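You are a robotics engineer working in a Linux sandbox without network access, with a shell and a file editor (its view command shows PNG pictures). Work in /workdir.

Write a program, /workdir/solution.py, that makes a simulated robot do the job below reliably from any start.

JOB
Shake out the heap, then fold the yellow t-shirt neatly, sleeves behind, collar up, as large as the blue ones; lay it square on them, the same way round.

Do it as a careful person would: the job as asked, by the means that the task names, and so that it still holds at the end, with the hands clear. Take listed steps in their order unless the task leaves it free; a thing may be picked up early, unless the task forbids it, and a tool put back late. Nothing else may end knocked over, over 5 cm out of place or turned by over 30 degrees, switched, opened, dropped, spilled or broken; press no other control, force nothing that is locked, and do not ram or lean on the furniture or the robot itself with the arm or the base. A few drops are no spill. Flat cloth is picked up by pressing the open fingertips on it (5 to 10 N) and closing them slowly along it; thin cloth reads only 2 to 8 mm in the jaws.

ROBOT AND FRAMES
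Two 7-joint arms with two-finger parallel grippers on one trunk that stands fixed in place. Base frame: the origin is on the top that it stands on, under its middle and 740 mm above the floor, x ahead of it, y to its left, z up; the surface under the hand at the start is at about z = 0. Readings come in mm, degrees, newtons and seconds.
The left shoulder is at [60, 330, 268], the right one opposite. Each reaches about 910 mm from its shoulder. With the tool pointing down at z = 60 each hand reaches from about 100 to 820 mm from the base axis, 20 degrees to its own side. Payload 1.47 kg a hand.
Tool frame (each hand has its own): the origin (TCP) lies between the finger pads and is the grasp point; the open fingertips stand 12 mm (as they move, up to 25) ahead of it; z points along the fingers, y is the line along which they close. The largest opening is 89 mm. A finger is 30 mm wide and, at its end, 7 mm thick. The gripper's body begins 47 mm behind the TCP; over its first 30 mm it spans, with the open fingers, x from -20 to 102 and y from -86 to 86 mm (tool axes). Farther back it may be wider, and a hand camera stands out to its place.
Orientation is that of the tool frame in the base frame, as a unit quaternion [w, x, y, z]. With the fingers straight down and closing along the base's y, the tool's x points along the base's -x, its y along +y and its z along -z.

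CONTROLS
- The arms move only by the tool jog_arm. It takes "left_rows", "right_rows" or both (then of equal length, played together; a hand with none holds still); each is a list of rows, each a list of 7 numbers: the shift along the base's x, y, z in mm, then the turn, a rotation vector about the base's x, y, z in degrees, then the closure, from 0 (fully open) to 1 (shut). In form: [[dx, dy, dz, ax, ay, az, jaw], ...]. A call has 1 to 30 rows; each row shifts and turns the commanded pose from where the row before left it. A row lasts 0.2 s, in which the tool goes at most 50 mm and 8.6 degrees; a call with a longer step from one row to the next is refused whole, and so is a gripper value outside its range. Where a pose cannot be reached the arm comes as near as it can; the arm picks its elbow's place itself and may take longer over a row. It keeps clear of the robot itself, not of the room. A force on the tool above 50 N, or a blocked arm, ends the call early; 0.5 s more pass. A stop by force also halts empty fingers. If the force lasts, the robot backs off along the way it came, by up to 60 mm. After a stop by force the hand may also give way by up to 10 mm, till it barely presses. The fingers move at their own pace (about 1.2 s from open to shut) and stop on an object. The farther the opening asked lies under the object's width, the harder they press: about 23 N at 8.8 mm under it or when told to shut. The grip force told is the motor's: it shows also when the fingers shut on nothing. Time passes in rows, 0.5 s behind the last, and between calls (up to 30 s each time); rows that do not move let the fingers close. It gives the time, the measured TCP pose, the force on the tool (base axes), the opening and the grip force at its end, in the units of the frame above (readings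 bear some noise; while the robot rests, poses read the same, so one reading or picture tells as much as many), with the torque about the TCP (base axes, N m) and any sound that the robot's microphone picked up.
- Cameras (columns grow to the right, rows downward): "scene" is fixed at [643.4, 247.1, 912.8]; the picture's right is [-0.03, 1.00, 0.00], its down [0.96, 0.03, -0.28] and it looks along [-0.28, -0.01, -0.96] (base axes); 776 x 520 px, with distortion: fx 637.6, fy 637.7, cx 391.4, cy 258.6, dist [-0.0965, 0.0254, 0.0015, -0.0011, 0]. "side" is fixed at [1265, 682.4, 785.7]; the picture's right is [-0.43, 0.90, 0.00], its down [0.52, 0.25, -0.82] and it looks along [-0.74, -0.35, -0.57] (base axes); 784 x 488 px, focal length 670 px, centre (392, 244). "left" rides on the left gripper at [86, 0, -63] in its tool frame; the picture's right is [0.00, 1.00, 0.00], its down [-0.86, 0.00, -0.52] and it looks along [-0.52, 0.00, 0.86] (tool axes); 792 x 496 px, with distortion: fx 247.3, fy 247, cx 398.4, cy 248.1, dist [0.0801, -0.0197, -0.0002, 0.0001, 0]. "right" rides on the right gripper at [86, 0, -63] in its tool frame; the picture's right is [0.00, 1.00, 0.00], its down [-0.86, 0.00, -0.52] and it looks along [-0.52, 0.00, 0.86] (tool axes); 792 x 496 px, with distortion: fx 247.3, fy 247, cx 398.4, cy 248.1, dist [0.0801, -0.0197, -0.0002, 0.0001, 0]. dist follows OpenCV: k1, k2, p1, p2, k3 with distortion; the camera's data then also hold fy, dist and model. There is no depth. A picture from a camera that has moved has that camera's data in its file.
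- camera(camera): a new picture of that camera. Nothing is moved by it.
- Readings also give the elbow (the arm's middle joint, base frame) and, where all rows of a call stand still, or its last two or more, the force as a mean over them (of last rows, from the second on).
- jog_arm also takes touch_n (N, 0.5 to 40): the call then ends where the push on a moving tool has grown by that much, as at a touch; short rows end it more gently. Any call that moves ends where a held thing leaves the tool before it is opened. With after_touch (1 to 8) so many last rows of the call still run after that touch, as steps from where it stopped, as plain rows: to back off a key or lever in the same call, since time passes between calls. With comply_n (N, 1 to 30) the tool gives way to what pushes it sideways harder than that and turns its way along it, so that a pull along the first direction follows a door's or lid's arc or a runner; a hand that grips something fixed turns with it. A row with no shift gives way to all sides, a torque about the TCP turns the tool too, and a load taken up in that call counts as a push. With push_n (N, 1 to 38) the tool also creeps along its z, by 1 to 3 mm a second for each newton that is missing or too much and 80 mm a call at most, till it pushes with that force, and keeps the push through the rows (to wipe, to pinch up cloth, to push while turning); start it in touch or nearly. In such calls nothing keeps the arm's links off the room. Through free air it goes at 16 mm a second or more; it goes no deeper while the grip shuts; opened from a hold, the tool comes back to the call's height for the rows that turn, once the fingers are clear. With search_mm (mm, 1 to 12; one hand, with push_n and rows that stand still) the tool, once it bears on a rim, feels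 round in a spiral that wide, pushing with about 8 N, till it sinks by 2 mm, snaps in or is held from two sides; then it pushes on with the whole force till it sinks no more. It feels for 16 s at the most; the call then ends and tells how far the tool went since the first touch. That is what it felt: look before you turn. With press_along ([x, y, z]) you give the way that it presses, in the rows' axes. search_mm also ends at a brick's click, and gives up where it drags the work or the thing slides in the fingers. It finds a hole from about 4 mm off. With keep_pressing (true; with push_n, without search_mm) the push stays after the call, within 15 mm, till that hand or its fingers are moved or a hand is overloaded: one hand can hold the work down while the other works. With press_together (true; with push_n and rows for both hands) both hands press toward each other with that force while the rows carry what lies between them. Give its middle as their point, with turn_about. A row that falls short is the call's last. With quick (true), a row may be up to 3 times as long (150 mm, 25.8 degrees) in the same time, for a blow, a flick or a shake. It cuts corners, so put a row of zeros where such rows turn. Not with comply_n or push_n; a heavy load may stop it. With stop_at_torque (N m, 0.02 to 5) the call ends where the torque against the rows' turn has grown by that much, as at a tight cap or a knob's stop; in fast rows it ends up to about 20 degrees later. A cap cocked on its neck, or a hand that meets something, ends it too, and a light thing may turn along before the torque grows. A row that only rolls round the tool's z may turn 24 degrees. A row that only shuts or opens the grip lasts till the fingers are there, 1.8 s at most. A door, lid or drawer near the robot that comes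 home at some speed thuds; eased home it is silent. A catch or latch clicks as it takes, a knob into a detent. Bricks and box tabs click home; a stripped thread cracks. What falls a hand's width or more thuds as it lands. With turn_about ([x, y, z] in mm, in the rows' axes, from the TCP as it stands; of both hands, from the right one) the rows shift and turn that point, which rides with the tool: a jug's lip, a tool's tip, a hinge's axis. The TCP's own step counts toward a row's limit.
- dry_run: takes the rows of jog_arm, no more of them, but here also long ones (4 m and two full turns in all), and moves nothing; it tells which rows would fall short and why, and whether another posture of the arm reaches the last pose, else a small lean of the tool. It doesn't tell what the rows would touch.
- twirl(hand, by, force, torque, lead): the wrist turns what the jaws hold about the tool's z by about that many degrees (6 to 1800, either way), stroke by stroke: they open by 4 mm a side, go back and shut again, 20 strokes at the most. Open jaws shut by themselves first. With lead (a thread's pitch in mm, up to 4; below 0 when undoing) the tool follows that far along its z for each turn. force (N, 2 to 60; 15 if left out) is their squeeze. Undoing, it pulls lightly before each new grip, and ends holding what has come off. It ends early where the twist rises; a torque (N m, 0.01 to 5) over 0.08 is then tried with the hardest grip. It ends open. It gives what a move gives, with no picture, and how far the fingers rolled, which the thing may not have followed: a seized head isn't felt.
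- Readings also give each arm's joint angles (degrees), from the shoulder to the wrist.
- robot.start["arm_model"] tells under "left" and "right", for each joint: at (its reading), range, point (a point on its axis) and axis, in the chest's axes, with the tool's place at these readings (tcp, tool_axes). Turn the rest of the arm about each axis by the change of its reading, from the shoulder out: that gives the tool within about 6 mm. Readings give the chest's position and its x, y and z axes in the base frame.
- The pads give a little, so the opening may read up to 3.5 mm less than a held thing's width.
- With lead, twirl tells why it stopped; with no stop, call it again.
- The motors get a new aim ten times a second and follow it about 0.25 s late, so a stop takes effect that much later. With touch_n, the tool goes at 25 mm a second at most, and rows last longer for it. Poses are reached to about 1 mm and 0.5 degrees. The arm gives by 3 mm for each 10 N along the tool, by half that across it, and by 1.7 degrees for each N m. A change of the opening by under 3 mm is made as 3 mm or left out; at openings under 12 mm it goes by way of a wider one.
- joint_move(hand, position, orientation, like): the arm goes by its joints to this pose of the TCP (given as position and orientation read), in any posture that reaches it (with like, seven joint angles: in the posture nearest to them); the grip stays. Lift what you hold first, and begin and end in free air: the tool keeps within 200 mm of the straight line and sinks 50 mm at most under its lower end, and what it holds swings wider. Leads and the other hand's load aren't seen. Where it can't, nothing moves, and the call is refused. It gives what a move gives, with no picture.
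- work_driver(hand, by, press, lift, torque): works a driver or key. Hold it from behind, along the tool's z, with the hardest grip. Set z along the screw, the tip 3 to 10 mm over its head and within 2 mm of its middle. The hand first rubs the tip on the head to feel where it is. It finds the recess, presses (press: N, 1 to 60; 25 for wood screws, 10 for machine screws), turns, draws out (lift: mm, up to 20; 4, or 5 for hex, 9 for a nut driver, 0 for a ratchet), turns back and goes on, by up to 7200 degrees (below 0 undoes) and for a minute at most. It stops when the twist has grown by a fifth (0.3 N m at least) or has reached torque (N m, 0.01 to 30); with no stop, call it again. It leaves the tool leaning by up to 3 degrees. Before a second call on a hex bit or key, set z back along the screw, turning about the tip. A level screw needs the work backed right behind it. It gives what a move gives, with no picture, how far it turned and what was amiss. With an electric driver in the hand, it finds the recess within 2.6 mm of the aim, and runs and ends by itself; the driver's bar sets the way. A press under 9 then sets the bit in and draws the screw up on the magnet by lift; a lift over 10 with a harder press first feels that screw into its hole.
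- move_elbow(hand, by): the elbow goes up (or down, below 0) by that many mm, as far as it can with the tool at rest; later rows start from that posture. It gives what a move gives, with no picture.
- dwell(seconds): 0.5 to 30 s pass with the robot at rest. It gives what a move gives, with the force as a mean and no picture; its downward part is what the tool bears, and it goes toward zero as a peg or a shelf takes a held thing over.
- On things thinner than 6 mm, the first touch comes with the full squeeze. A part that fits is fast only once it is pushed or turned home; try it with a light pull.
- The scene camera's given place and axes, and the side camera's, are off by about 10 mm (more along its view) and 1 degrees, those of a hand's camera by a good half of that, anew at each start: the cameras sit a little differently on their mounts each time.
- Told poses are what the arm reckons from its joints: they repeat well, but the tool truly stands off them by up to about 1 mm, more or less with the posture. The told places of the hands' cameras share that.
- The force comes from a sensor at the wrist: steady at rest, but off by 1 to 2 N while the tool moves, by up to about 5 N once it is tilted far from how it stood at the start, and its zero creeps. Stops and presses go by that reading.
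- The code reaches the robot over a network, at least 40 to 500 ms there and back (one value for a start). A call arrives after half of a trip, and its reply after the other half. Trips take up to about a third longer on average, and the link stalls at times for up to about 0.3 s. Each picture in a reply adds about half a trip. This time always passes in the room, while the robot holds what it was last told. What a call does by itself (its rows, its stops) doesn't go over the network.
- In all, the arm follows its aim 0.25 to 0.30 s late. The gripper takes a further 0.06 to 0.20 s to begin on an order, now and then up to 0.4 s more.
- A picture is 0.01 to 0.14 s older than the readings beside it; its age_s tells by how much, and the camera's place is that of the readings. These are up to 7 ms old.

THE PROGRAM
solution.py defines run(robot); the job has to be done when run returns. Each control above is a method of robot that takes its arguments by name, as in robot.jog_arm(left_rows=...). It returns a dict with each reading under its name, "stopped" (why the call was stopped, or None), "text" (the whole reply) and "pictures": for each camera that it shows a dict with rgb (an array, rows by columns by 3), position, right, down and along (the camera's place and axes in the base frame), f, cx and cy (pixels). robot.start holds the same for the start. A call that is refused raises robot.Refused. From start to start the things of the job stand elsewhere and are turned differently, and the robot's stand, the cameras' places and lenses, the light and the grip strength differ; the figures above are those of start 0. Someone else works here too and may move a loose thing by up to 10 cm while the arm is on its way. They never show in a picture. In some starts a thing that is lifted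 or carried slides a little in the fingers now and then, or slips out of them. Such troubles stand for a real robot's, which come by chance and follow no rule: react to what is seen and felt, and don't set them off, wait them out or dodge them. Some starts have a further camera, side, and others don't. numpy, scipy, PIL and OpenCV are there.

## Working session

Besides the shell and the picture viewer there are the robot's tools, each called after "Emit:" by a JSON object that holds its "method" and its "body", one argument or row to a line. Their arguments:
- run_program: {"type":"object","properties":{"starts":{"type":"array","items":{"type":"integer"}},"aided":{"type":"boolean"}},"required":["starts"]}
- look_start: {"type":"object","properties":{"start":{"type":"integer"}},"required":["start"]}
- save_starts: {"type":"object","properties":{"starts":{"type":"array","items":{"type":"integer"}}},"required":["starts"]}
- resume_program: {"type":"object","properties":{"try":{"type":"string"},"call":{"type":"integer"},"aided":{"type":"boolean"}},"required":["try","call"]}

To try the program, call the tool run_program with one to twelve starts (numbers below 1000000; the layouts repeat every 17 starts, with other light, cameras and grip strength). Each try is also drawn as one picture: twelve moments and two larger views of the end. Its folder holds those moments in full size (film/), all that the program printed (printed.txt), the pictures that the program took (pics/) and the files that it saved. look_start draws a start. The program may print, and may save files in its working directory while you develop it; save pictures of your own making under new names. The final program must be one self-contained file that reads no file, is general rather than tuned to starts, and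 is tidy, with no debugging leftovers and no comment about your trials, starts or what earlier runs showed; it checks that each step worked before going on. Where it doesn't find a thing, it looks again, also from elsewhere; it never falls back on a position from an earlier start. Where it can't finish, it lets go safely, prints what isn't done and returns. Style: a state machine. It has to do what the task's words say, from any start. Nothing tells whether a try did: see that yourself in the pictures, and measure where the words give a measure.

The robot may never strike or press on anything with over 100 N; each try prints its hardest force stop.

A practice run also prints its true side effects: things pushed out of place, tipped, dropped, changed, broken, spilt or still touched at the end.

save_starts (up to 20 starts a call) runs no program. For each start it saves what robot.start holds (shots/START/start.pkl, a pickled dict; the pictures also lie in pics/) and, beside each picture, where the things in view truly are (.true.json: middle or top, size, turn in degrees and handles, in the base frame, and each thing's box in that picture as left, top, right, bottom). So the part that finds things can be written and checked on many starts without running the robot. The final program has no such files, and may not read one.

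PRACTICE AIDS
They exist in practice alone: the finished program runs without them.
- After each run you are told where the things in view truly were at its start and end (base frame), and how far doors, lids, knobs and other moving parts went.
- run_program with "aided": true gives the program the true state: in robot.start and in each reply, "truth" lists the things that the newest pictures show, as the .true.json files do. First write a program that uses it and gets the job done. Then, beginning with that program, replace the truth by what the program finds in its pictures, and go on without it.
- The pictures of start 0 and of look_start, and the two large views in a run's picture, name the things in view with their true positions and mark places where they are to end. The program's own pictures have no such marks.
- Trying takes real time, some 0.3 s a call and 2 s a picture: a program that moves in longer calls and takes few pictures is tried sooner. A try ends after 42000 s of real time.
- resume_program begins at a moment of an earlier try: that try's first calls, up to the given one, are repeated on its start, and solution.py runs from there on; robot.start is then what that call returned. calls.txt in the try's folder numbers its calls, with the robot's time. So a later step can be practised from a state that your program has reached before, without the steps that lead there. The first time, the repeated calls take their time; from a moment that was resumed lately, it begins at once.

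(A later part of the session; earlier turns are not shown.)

```bash
cd /workdir; ls; wc -l src/* dev/*.py; cat solution.py
```

```text
data
dev
pics
q
runs
shots
solution.py
src
start0
   166 src/a_geom.py
   323 src/b_arm.py
   150 src/c_body.py
   289 src/d_sight.py
   395 src/e_moves.py
   347 src/f_plans.py
   158 src/g_eyes.py
    73 src/h_holds.py
   261 src/i_job.py
   155 src/z_weights.py
    70 dev/acts.py
    34 dev/aid.py
    47 dev/b1.py
    12 dev/build.py
    21 dev/charts.py
   416 dev/cloth.py
   121 dev/core.py
   118 dev/draw.py
     5 dev/ed.py
    87 dev/exp005.py
    20 dev/fold1.py
    52 dev/foldtest.py
    60 dev/gaptest.py
    61 dev/gen.py
    49 dev/hooks.py
   189 dev/jit.py
   233 dev/lab.py
    14 dev/lib.py
    89 dev/mock.py
    48 dev/mock0.py
    12 dev/mont.py
    11 dev/ms.py
    74 dev/net.py
    25 dev/ov.py
    24 dev/piles.py
    23 dev/pinches.py
    14 dev/pm.py
     7 dev/sheet.py
    41 dev/spots.py
    30 dev/stat1.py
    26 dev/steptest.py
    56 dev/table.py
    27 dev/top.py
    21 dev/why.py
    11 dev/z.py
  4465 total
import sys; sys.path.insert(0,'/workdir/dev')
from lab import run
```

```bash
cd /workdir; cat src/a_geom.py src/b_arm.py
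```

```text
import base64
import contextlib
import itertools
from enum import Enum

import cv2
import numpy as np
from scipy import ndimage as ndi
from scipy.optimize import least_squares
from scipy.spatial.transform import Rotation

HANDS = ("left", "right")
UP = np.array([0.0, 0.0, 1.0])
CORNERS = np.array([(-1, -1), (1, -1), (1, 1), (-1, 1)])


class Trouble(Exception):
    """A step did not work; the state machine looks again and goes on from what it sees."""


class NoWay(Trouble):
    """The arms cannot do a step where the shirt lies."""


class Unfinished(Exception):
    """The job cannot be finished."""


# ---------------------------------------------------------------- geometry

def other(hand):
    return "left" if hand == "right" else "right"


def norm(v):
    return np.linalg.norm(v, axis=-1)


def unit(v):
    v = np.asarray(v, float)
    return v / np.maximum(norm(v), 1e-9)[..., None]


def heading(degrees):
    """The level unit vector at this angle from the base's x."""
    a = np.radians(degrees)
    return np.stack([np.cos(a), np.sin(a), 0 * a], -1)


def bearing(v):
    return np.degrees(np.arctan2(v[..., 1], v[..., 0]))


def wrap(degrees):
    return (degrees + 180) % 360 - 180


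def at_height(p, z):
    return np.array([p[0], p[1], z], float)


def spin(rotvec):
    """Rotation matrices of rotation vectors (radians)."""
    rotvec = np.asarray(rotvec, float)
    return Rotation.from_rotvec(rotvec.reshape(-1, 3)).as_matrix().reshape(rotvec.shape + (3,))


def turn_between(a, b):
    """The rotation vectors that take frames a to frames b."""
    m = b @ np.swapaxes(a, -1, -2)
    return Rotation.from_matrix(m.reshape(-1, 3, 3)).as_rotvec().reshape(m.shape[:-1])


def tool_down(yaw, lean=0.0, toward=0.0):
    """Fingers down with the tool's x at this yaw, then leant so that they point toward a bearing."""
    x = heading(yaw)
    frame = np.stack([x, np.cross(-UP, x), 0 * x - UP], -1)
    return spin(np.radians(lean)[..., None] * np.cross(-UP, heading(toward))) @ frame


def segment_distance(p, a, b):
    a, b = np.asarray(a, float), np.asarray(b, float)
    t = np.clip((p - a) @ (b - a) / max((b - a) @ (b - a), 1e-9), 0, 1)
    return norm(p - a - t[..., None] * (b - a))


class Frame:
    """Level axes of a shirt: up points to its collar, side to the right of that. May stand for many at once."""

    def __init__(self, origin, angle):
        self.origin, self.angle = np.asarray(origin, float) * [1, 1, 0], angle
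        self.up, self.side = heading(angle), heading(angle - 90)

    def __getitem__(self, index):
        return Frame(self.origin[index], self.angle[index])

    def at(self, local):
        """The places of points given as (side, up)."""
        local = np.asarray(local, float)
        origin = self.origin if local.ndim == 1 else self.origin[..., None, :]
        return origin + local @ np.stack([self.side, self.up], -2)

    def local(self, points):
        offset = points - self.origin
        return np.stack([(offset * self.side).sum(-1), (offset * self.up).sum(-1)], -1)


class Box(Frame):
    """A folded shirt or a pile of them, with its origin in the middle; the size is width and length."""

    def __init__(self, origin, angle, size, height=0.0):
        super().__init__(origin, angle)
        self.size, self.height = np.array(size, float), height

    def __getitem__(self, index):
        return Box(self.origin[index], self.angle[index], self.size, self.height)

    def facing(self, angle):
        """The same rectangle, with that one of its four edges up which is nearest to the angle."""
        quarters = round(wrap(angle - self.angle) / 90)
        return Box(self.origin, self.angle + 90 * quarters, np.roll(self.size, quarters), self.height)

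    def toward(self, goal, share):
        """Where it is after a share of the arc to the goal, turning evenly about one point."""
        turn, chord = wrap(goal.angle - self.angle), goal.origin - self.origin
        length = norm(chord) * share * np.sinc(share * turn / 360) / np.sinc(turn / 360)
        shift = length[..., None] * heading(bearing(chord) + (share - 1) * turn / 2)
        return Box(self.origin + shift, self.angle + share * turn, self.size)

    def outside(self, points):
        beyond = np.abs(self.local(points)) - self.size / 2
        return norm(np.maximum(beyond, 0)) + np.minimum(beyond.max(-1), 0)

    def corners(self, margin=0.0):
        return self.at(CORNERS * (self.size / 2 + margin))


class View:
    """A picture with its camera's data."""

    def __init__(self, picture):
        self.rgb = picture["rgb"]
        self.position = np.array(picture["position"], float)
        self.axes = np.array([picture["right"], picture["down"], picture["along"]], float)
        self.lens = np.array([[picture["f"], 0, picture["cx"]],
                              [0, picture.get("fy", picture["f"]), picture["cy"]], [0, 0, 1.0]])
        self.dist = np.array(picture.get("dist", np.zeros(5)), float)

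    def pixels(self, local):
        """Pixels of points given in the camera's axes; far outside the picture where not in view."""
        z = np.maximum(local[..., 2], 1e-3)
        x, y = local[..., 0] / z, local[..., 1] / z
        r2 = np.minimum(x * x + y * y, 100)
        (fx, _, cx), (_, fy, cy) = self.lens[:2]
        k1, k2, p1, p2, k3 = self.dist
        gain = 1 + r2 * (k1 + r2 * (k2 + r2 * k3))
        u = fx * (x * gain + 2 * p1 * x * y + p2 * (r2 + 2 * x * x)) + cx
        v = fy * (y * gain + p1 * (r2 + 2 * y * y) + 2 * p2 * x * y) + cy
        ahead = (local[..., 2] > 1) & (r2 < 1.1 * (cx * cx + cy * cy) / fx ** 2 + 0.1)
        return np.where(ahead[..., None], np.stack([u, v], -1), -999).astype(np.float32)

    def project(self, points):
        return self.pixels((points - self.position) @ self.axes.T)

    def holds(self, pixels):
        return ((pixels > 2) & (pixels < np.array(self.rgb.shape[1::-1]) - 3)).all(-1)


# ---------------------------------------------------------------- the arms and the room

# Spheres round the right arm standing upright: link, place from the shoulder, radius. The left is its mirror image.
LINK_SPHERES = np.array([
    (0, 0, 0, -225, 54), (0, 0, 0, -150, 46), (0, 0, 0, -70, 46), (0, 0, 15, 0, 50),
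    (1, 0, 75, 0, 52), (1, 0, 80, 65, 50), (1, 0, 65, 135, 52), (1, 0, 0, 155, 48),
    (2, 10, 0, 225, 48), (2, 52, 15, 293, 48), (2, 52, -30, 293, 48),
    (3, 52, -80, 293, 48), (3, 15, -80, 345, 48), (3, -25, -60, 390, 48), (3, -25, 0, 400, 47),
    (4, -25, 0, 470, 44), (4, -25, -50, 555, 40), (4, -25, -55, 635, 42),
    (5, -25, 0, 635, 45), (5, -101, 0, 625, 48), (5, -101, 0, 700, 46)], float)
# A hand's place is that of its shut fingertips, this far ahead of the TCP.
TIP = 25.0
# Spheres round the gripper and its camera, in tool axes from the fingertips.
TOOL_SPHERES = np.array([(0, 0, -155, 52), (0, 0, -110, 48), (0, 52, -73, 30), (0, -52, -73, 30),
                         (86, 0, -88, 24), (-45, 0, -115, 25), (0, 0, -35, 22)], float)
RADII = np.r_[LINK_SPHERES[:, 4], TOOL_SPHERES[:, 3]]
SHOULDER, WRIST, GRIPPER = 8, 17, len(LINK_SPHERES)   # where these parts end or begin among the spheres
FLOOR_GRACE = np.r_[[999] * SHOULDER, [12] * (GRIPPER - SHOULDER), 12, 12, 32, 32, 12, 12, 999]
POLE = [((0, 0, 0), (0, 0, 60), 50), ((45, 0, 100), (-100, 0, 100), 32),
        ((-5, 0, 120), (-160, 0, 780), 24), ((-110, -25, 825), (-110, 25, 825), 75)]
STRAIGHT_ELBOW = 26.0
TUCKED = np.array([0, -42, 0, 156, 0, 66, 0])     # joint angles with the arm drawn in
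TABLE_LENGTH, TABLE_DEPTH = 1430.0, 810.0
SHELF_DEPTH, SHELF_HEIGHT, SHELF_MARGIN = 300.0, 678.0, 30.0


class Arm:
    """Kinematics of one arm, for many postures at once (radians)."""

    def __init__(self, model, chest, mirrored):
        self.at = np.radians(model["at"])
        self.limits = np.radians(model["range"])
        self.points = np.array(model["point"]) + chest
        self.axes = unit(model["axis"])
        self.base = at_height(self.points[0], 0)
        self.tool = Rotation.from_matrix(np.array(model["tool_axes"]).T).as_matrix()
        self.tip = np.array(model["tcp"]) + chest + TIP * self.tool[:, 2]
        self.cross = np.array([np.cross(np.eye(3), a) for a in self.axes])
        self.cross2 = self.cross @ self.cross
        turns, shifts = self.chain(np.zeros((1, 7)))
        link = LINK_SPHERES[:, 0].astype(int)
        upright = self.points[0] + LINK_SPHERES[:, 1:4] * [1, -1 if mirrored else 1, 1]
        self.link = np.r_[link, np.full(len(TOOL_SPHERES), 6)]
        self.centres = np.r_[np.einsum("sab,sa->sb", turns[0, link], upright - shifts[0, link]),
                             self.tip + TOOL_SPHERES[:, :3] @ self.tool.T]

    def chain(self, q):
        d = (q - self.at)[..., None, None]
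        turns = np.eye(3) + np.sin(d) * self.cross + (1 - np.cos(d)) * self.cross2
        shifts = self.points[..., None] - turns @ self.points[..., None]
        for j in range(1, 7):
            shifts[:, j] = shifts[:, j - 1] + turns[:, j - 1] @ shifts[:, j]
            turns[:, j] = turns[:, j - 1] @ turns[:, j]
        return turns, shifts[..., 0]

    def pose(self, q):
        turns, shifts = self.chain(q)
        return turns[:, 6] @ self.tip + shifts[:, 6], turns[:, 6] @ self.tool

    def spheres(self, q):
        turns, shifts = self.chain(q)
        return np.einsum("nsab,sb->nsa", turns[:, self.link], self.centres) + shifts[:, self.link]

    def plain(self, q):
        """Whether a joint move can be trusted to end in these postures: the wrist is well ahead of the first axis."""
        wrist = self.spheres(q)[:, WRIST + 1] - self.base
        return (q[:, 1] > -1.0) & ((wrist * heading(np.degrees(q[:, 0] * self.axes[0, 2]))).sum(1) > 110)

    def follow(self, q, position, frame, steps):
        """Go toward tool poses with the least joint motion, as the arm's controller does. Also gives the miss."""
        for _ in range(steps):
            turns, shifts = self.chain(q)
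            tip = turns[:, 6] @ self.tip + shifts[:, 6]
            axes = (turns @ self.axes[..., None])[..., 0]
            levers = tip[:, None] - (turns @ self.points[..., None])[..., 0] - shifts
            jacobian = np.concatenate([np.cross(axes, levers), 200 * axes], 2)
            m = frame @ np.swapaxes(turns[:, 6] @ self.tool, 1, 2)
            twist = np.stack([m[:, 2, 1] - m[:, 1, 2], m[:, 0, 2] - m[:, 2, 0], m[:, 1, 0] - m[:, 0, 1]], 1) / 2
            angle = np.arctan2(norm(twist), (np.einsum("nii->n", m) - 1) / 2)
            error = np.c_[position - tip, 200 * unit(twist) * angle[:, None]]
            gram = np.swapaxes(jacobian, 1, 2) @ jacobian + 30 * np.eye(6)
            dq = (jacobian @ np.linalg.solve(gram, error[..., None]))[..., 0]
            dq *= np.minimum(1, 0.5 / np.maximum(np.abs(dq).max(1), 1e-9))[:, None]
            q = np.clip(q + dq, self.limits[:, 0], self.limits[:, 1])
        return q, norm(error)

    def postures(self, position, frame, swivel):
        """An elbow-up posture for each tool pose, with the elbow swung out by about so much. Also gives the miss."""
        wrist = position - 272 * frame[:, :, 2] - self.points[0]
        around = np.arctan2(wrist[:, 1], wrist[:, 0])
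        reach = np.clip(norm(wrist) - 50, 120, 620)
        hand = self.axes[0, 2]
        q = np.zeros((len(position), 7))
        q[:, 2] = swivel
        q[:, 0] = hand * around - 0.7 * q[:, 2]
        q[:, 3] = 0.4 + np.arccos((reach ** 2 - 298 ** 2 - 351 ** 2) / (2 * 298 * 351))
        q[:, 1] = np.arctan2(norm(wrist[:, :2]), wrist[:, 2]) - 0.5 * q[:, 3]
        q[:, 5] = np.pi - q[:, 1] - q[:, 3]
        twist = turn_between(self.pose(q)[1], frame)
        q[:, 6] = -hand * twist[:, 2]
        return self.follow(np.clip(q, self.limits[:, 0], self.limits[:, 1]), position, frame, 14)


class Room:
    """The table, with a wall and shelves along one side, a wall at one end and a fan off the other."""

    def __init__(self, angle, end, wall):
        self.axes = np.array([heading(angle), heading(angle + 90), UP])   # to the free end, to the wall, up
        self.end, self.wall = end, wall
        self.pile = None

    def on_table(self, points):
        """How far inside the table's outline the points lie."""
        u, v = points @ self.axes[0] - self.end, points @ self.axes[1] - self.wall
        return np.minimum(np.minimum(-u, u + TABLE_LENGTH), np.minimum(-v, v + TABLE_DEPTH))

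    def from_walls(self, points):
        return np.minimum(self.wall - points @ self.axes[1], points @ self.axes[0] - self.end + TABLE_LENGTH)

    def ground(self, points):
        """The height at which cloth would lie at these points: it drapes down from the pile."""
        if self.pile is None:
            return 0 * points[..., 0]
        return self.pile.height * np.clip(0.85 - self.pile.outside(points) / 50, 0, 1)

    def gaps(self, centres):
        """The gap between each sphere of an arm and the nearest fixed thing."""
        u, v, z = np.moveaxis(centres @ self.axes.T - [self.end, self.wall, 0], -1, 0)
        beside, below = np.maximum(-SHELF_DEPTH - v, 0), np.maximum(SHELF_HEIGHT - z, 0)
        shelf = np.sqrt(beside ** 2 + below ** 2 + np.maximum(u - 10, 0) ** 2)
        along = np.maximum(np.minimum(np.abs(u + 215), np.abs(u + TABLE_LENGTH - 215)) - 25, 0)
        bracket = np.sqrt(along ** 2 + np.maximum(-255 - v, 0) ** 2 + np.maximum(SHELF_HEIGHT - 25 - z, 0) ** 2)
        fan = np.sqrt((u - 470) ** 2 + (v + 420) ** 2 + (z - 250) ** 2) - 260
        gap = np.minimum.reduce([shelf - SHELF_MARGIN, bracket - SHELF_MARGIN / 2, fan, -v, u + TABLE_LENGTH])
        for a, b, radius in POLE:
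            gap = np.minimum(gap, segment_distance(centres, a, b) - radius)
        floor = np.hypot(z - self.ground(centres), np.minimum(self.on_table(centres), 0))
        return np.minimum(gap, floor + FLOOR_GRACE) - RADII


def sphere_gaps(a, a_radii, b, b_radii):
    """For each sphere of a, the gap to the nearest of b."""
    squares = (a * a).sum(-1)[..., None] + (b * b).sum(-1)[..., None, :] - 2 * a @ np.swapaxes(b, -1, -2)
    return (np.sqrt(np.maximum(squares, 0)) - b_radii).min(-1) - a_radii


def sag(frame, opening):
    """How far the lowest corner of the fingertips of a leaning hand lies under their middle."""
    return np.abs(frame[..., 2, :2]) @ [15, opening / 2 + 4]


def easy_lean(away):
    """How far the tool had best lean outward at points this far from its arm's foot: more where high or far."""
    radius, z = norm(away[..., :2]), away[..., 2]
    return np.maximum(np.clip((z - 200) * 0.22, 0, 75) * np.clip((radius - 220) / 250, 0, 1),
                      np.clip((np.hypot(radius, 0.5 * z) - 660) * 0.27, 0, 70))


class Planner:
    """Finds postures and paths that keep the arms off the room, the pole and each other."""

    def __init__(self, arms, room):
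        self.arms, self.room = arms, room
        self.rng = np.random.default_rng(0)
        # What stays of an arm wherever it is moved aside: its column and the room round its shoulder.
        rank = np.arange(len(RADII))
        column = np.where(rank[:, None] < 4, UP * (45 + 70 * rank[:, None]),
                          55 * heading(60.0 * rank) + UP * (270 + 60 * ((rank[:, None] - 4) // 6)))
        self.columns = {hand: arm.base + column for hand, arm in arms.items()}

    def clearance(self, hand, q, others=None):
        """The least gap in each posture; others are the other arm's spheres."""
        centres = self.arms[hand].spheres(q)
        gap = self.room.gaps(centres)[:, 4:].min(1)
        own = sphere_gaps(centres[:, WRIST:], RADII[WRIST:], centres[:, :SHOULDER + 1], RADII[:SHOULDER + 1])
        gap = np.minimum(gap, own.min(1) + 5)
        if others is not None:
            gap = np.minimum(gap, sphere_gaps(centres, RADII, others, RADII).min(1))
        return gap

    def strain(self, hand, q, miss, others=None):
        """Under 1 for a posture with room to spare, over 10 for one that will not do."""
        limits = self.arms[hand].limits
        spare = np.degrees(np.minimum(q - limits[:, 0], limits[:, 1] - q)).min(1)
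        spare = np.minimum(spare, (np.degrees(q[:, 3]) - STRAIGHT_ELBOW) / 2)
        gap = self.clearance(hand, q, others)
        return (np.maximum(40 - gap, 0) / 9) ** 2 + (np.maximum(10 - spare, 0) / 2.5) ** 2 + np.maximum(miss - 3, 0)

    def roll(self, hand, q, positions, frames, others=None):
        """Follow key poses (paths, keys, ...) from postures q. Gives the worst strain and the postures at the keys."""
        arm = self.arms[hand]
        worst = np.zeros(len(q))
        visited = [q]
        for k in range(1, positions.shape[1]):
            shift, turn = positions[:, k] - positions[:, k - 1], turn_between(frames[:, k - 1], frames[:, k])
            parts = int(np.clip(max(np.median(norm(shift)) / 70, np.median(norm(turn)) / 0.3), 0, 7)) + 1
            for t in np.arange(1, parts + 1) / parts:
                q, miss = arm.follow(q, positions[:, k - 1] + t * shift, spin(t * turn) @ frames[:, k - 1], 3)
                near = others if others is None or others.ndim == 2 else others[k - 1] + t * (others[k] - others[k - 1])
                worst = np.maximum(worst, self.strain(hand, q, miss, near))
            visited.append(q)
        return worst, np.stack(visited, 1)

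    def shape(self, hand, keys, others, rounds=7, count=72):
        """Choose the tool's frames along a path, within what each key allows, and the posture to begin in."""
        arm = self.arms[hand]
        positions = np.array([key.position for key in keys])
        yaws = np.array([key.yaw for key in keys])
        loose = np.array([[key.roll, key.pitch, key.swing] for key in keys])
        wanted = np.array([key.frame() for key in keys])
        easy = easy_lean(positions - arm.base)[:, None] * heading(bearing(positions - arm.base) - 90)
        mean = np.clip(np.einsum("kab,ka->kb", tool_down(yaws), easy), -loose, loose)
        spread = np.minimum(loose, 50) * 0.5
        best = None
        for attempt in range(rounds):
            drift = self.rng.normal(size=(count, 1, 3)) * 0.7 + self.rng.normal(size=(count, len(keys), 3)) * 0.6
            drift[:8] = 0
            offsets = np.clip(mean + spread * drift, -loose, loose)
            if best is not None:
                offsets[0] = best[3]
            axes = np.radians(offsets[..., None, :]) * tool_down(yaws)
            frames = spin(axes[..., 2]) @ spin(axes[..., 0] + axes[..., 1]) @ wanted
            if best is None:
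                q, miss = arm.postures(np.tile(positions[0], (count, 1)), frames[:, 0], 0.55 * self.rng.normal(size=count))
            else:
                q = best[2][0] + 0.25 * self.rng.normal(size=(count, 7)) * (np.arange(count) > 0)[:, None]
                q, miss = arm.follow(q, positions[0], frames[:, 0], 7)
            worst, visited = self.roll(hand, q, np.tile(positions, (count, 1, 1)), frames, others)
            worst += np.maximum(miss - 3, 0) + 30 * ~arm.plain(q)
            cost = (worst + 1.5 * ((offsets / np.maximum(loose, 1)) ** 2).mean(1).sum(1)
                    + 0.25 * np.abs(np.diff(visited, axis=1)).max(2).sum(1) + 0.3 * np.abs(visited[:, 0, 2]))
            order = np.argsort(cost)
            best = worst[order[0]], frames[order[0]], visited[order[0]], offsets[order[0]], cost[order[0]]
            mean = offsets[order[:8]].mean(0)
            spread = 0.5 * spread + 0.6 * offsets[order[:8]].std(0)
            if (attempt >= 2 and best[0] < 0.7) or (attempt >= 2 and best[0] > 400 / attempt):
                break
        return Course(hand, keys, best[1], best[2], best[0], best[4])

    def tucked(self, hand):
        """A posture with the arm drawn in and turned to where it has room."""
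        q = np.radians(TUCKED + self.rng.normal(size=(12, 7)) * [50, 5, 5, 4, 5, 10, 30])
        return q[(self.clearance(hand, q, self.columns[other(hand)]) + 99 * self.arms[hand].plain(q)).argmax()]

    def route(self, hand, start, goal, others, floor):
        """Postures that lead from start to goal by straight joint moves, the hand staying above floor.
        Among the postures tried on the way are some with the arm tucked in, to turn past the pole."""
        arm = self.arms[hand]
        ends = np.array([start, goal])
        at_ends = self.clearance(hand, ends, others)
        floor = min(floor, arm.pose(ends)[0][:, 2].min() - 15)

        def roomy(q):
            """Only near a tight start or goal may the arm be as tight as there."""
            least = (at_ends - 3 + 25 * np.abs(q[:, None] - ends).max(2)).min(1)
            return self.clearance(hand, q, others) > np.minimum(least, 22)

        def free(a, b):
            q = (a[:, None] + np.linspace(0, 1, 22)[:, None] * (b - a)[:, None]).reshape(-1, 7)
            ok = roomy(q) & (arm.pose(q)[0][:, 2] > floor)
            return ok.reshape(len(a), -1).all(1)

        if free(ends[:1], ends[1:])[0]:
            return [goal]
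        trees = [[[start]], [[goal]]]
        for attempt in range(14):
            mix = self.rng.uniform(-0.1, 1.1, size=(150, 7))
            via = start + mix * (goal - start) + self.rng.normal(size=(150, 7)) * (0.2 + 0.06 * attempt)
            if attempt:
                via[:60, 1:6] = np.radians(TUCKED[1:6] + self.rng.normal(size=(60, 5)) * [12, 12, 9, 15, 20])
                via[:30, 0] = ends[np.arange(30) % 2, 0] + 0.15 * self.rng.normal(size=30)
            via = np.clip(via, arm.limits[:, 0] + 0.1, arm.limits[:, 1] - 0.1)
            via = via[roomy(via) & arm.plain(via)]
            if not len(via):
                continue
            links = []
            for tree in trees:
                tips = np.array([branch[-1] for branch in tree])
                nearest = np.abs(via[:, None] - tips).max(2).argmin(1)
                links.append((nearest, free(tips[nearest], via)))
            both = np.flatnonzero(links[0][1] & links[1][1])
            if len(both):
                paths = [trees[0][links[0][0][i]] + [via[i]] + trees[1][links[1][0][i]][::-1] for i in both]
                path = min(paths, key=lambda path: np.abs(np.diff(path, axis=0)).max(1).sum())
                short = [start]
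                while len(path) > 1:
                    reached = free(np.tile(path[0], (len(path) - 1, 1)), np.array(path[1:]))
                    path = path[1 + max(np.flatnonzero(reached), default=0):]
                    short.append(path[0])
                return short[1:]
            for tree, (nearest, ok) in zip(trees, links):
                tree += [tree[nearest[i]] + [via[i]] for i in np.flatnonzero(ok)[:25]]
        return None


class Key:
    """A key point of a hand's path. The tool points down at a yaw and leans along a level vector, in degrees.
    The planner may add as much turn about the tool's x (roll), y (pitch) and z (swing) as given."""

    def __init__(self, position, yaw, roll, pitch, swing, lean=0 * UP):
        self.position, self.yaw = np.array(position, float), float(yaw)
        self.roll, self.pitch, self.swing, self.lean = roll, pitch, swing, lean

    def frame(self):
        return tool_down(self.yaw, norm(self.lean), bearing(self.lean))


class Course:
    """A planned path: its keys with the tool's frame and the arm's posture at each."""

    def __init__(self, hand, keys, frames, postures, strain, cost):
        self.hand, self.frames, self.postures, self.strain, self.cost = hand, frames, postures, strain, cost
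        self.positions = np.array([key.position for key in keys]) + sag(frames, 0.0)[:, None] * UP

    def pose(self, index):
        """The tool's pose at a key, or part of the way on to the next."""
        key, share = int(index), index % 1
        if not share:
            return self.positions[key], self.frames[key]
        return (self.positions[key] + share * (self.positions[key + 1] - self.positions[key]),
                spin(share * turn_between(self.frames[key], self.frames[key + 1])) @ self.frames[key])
```

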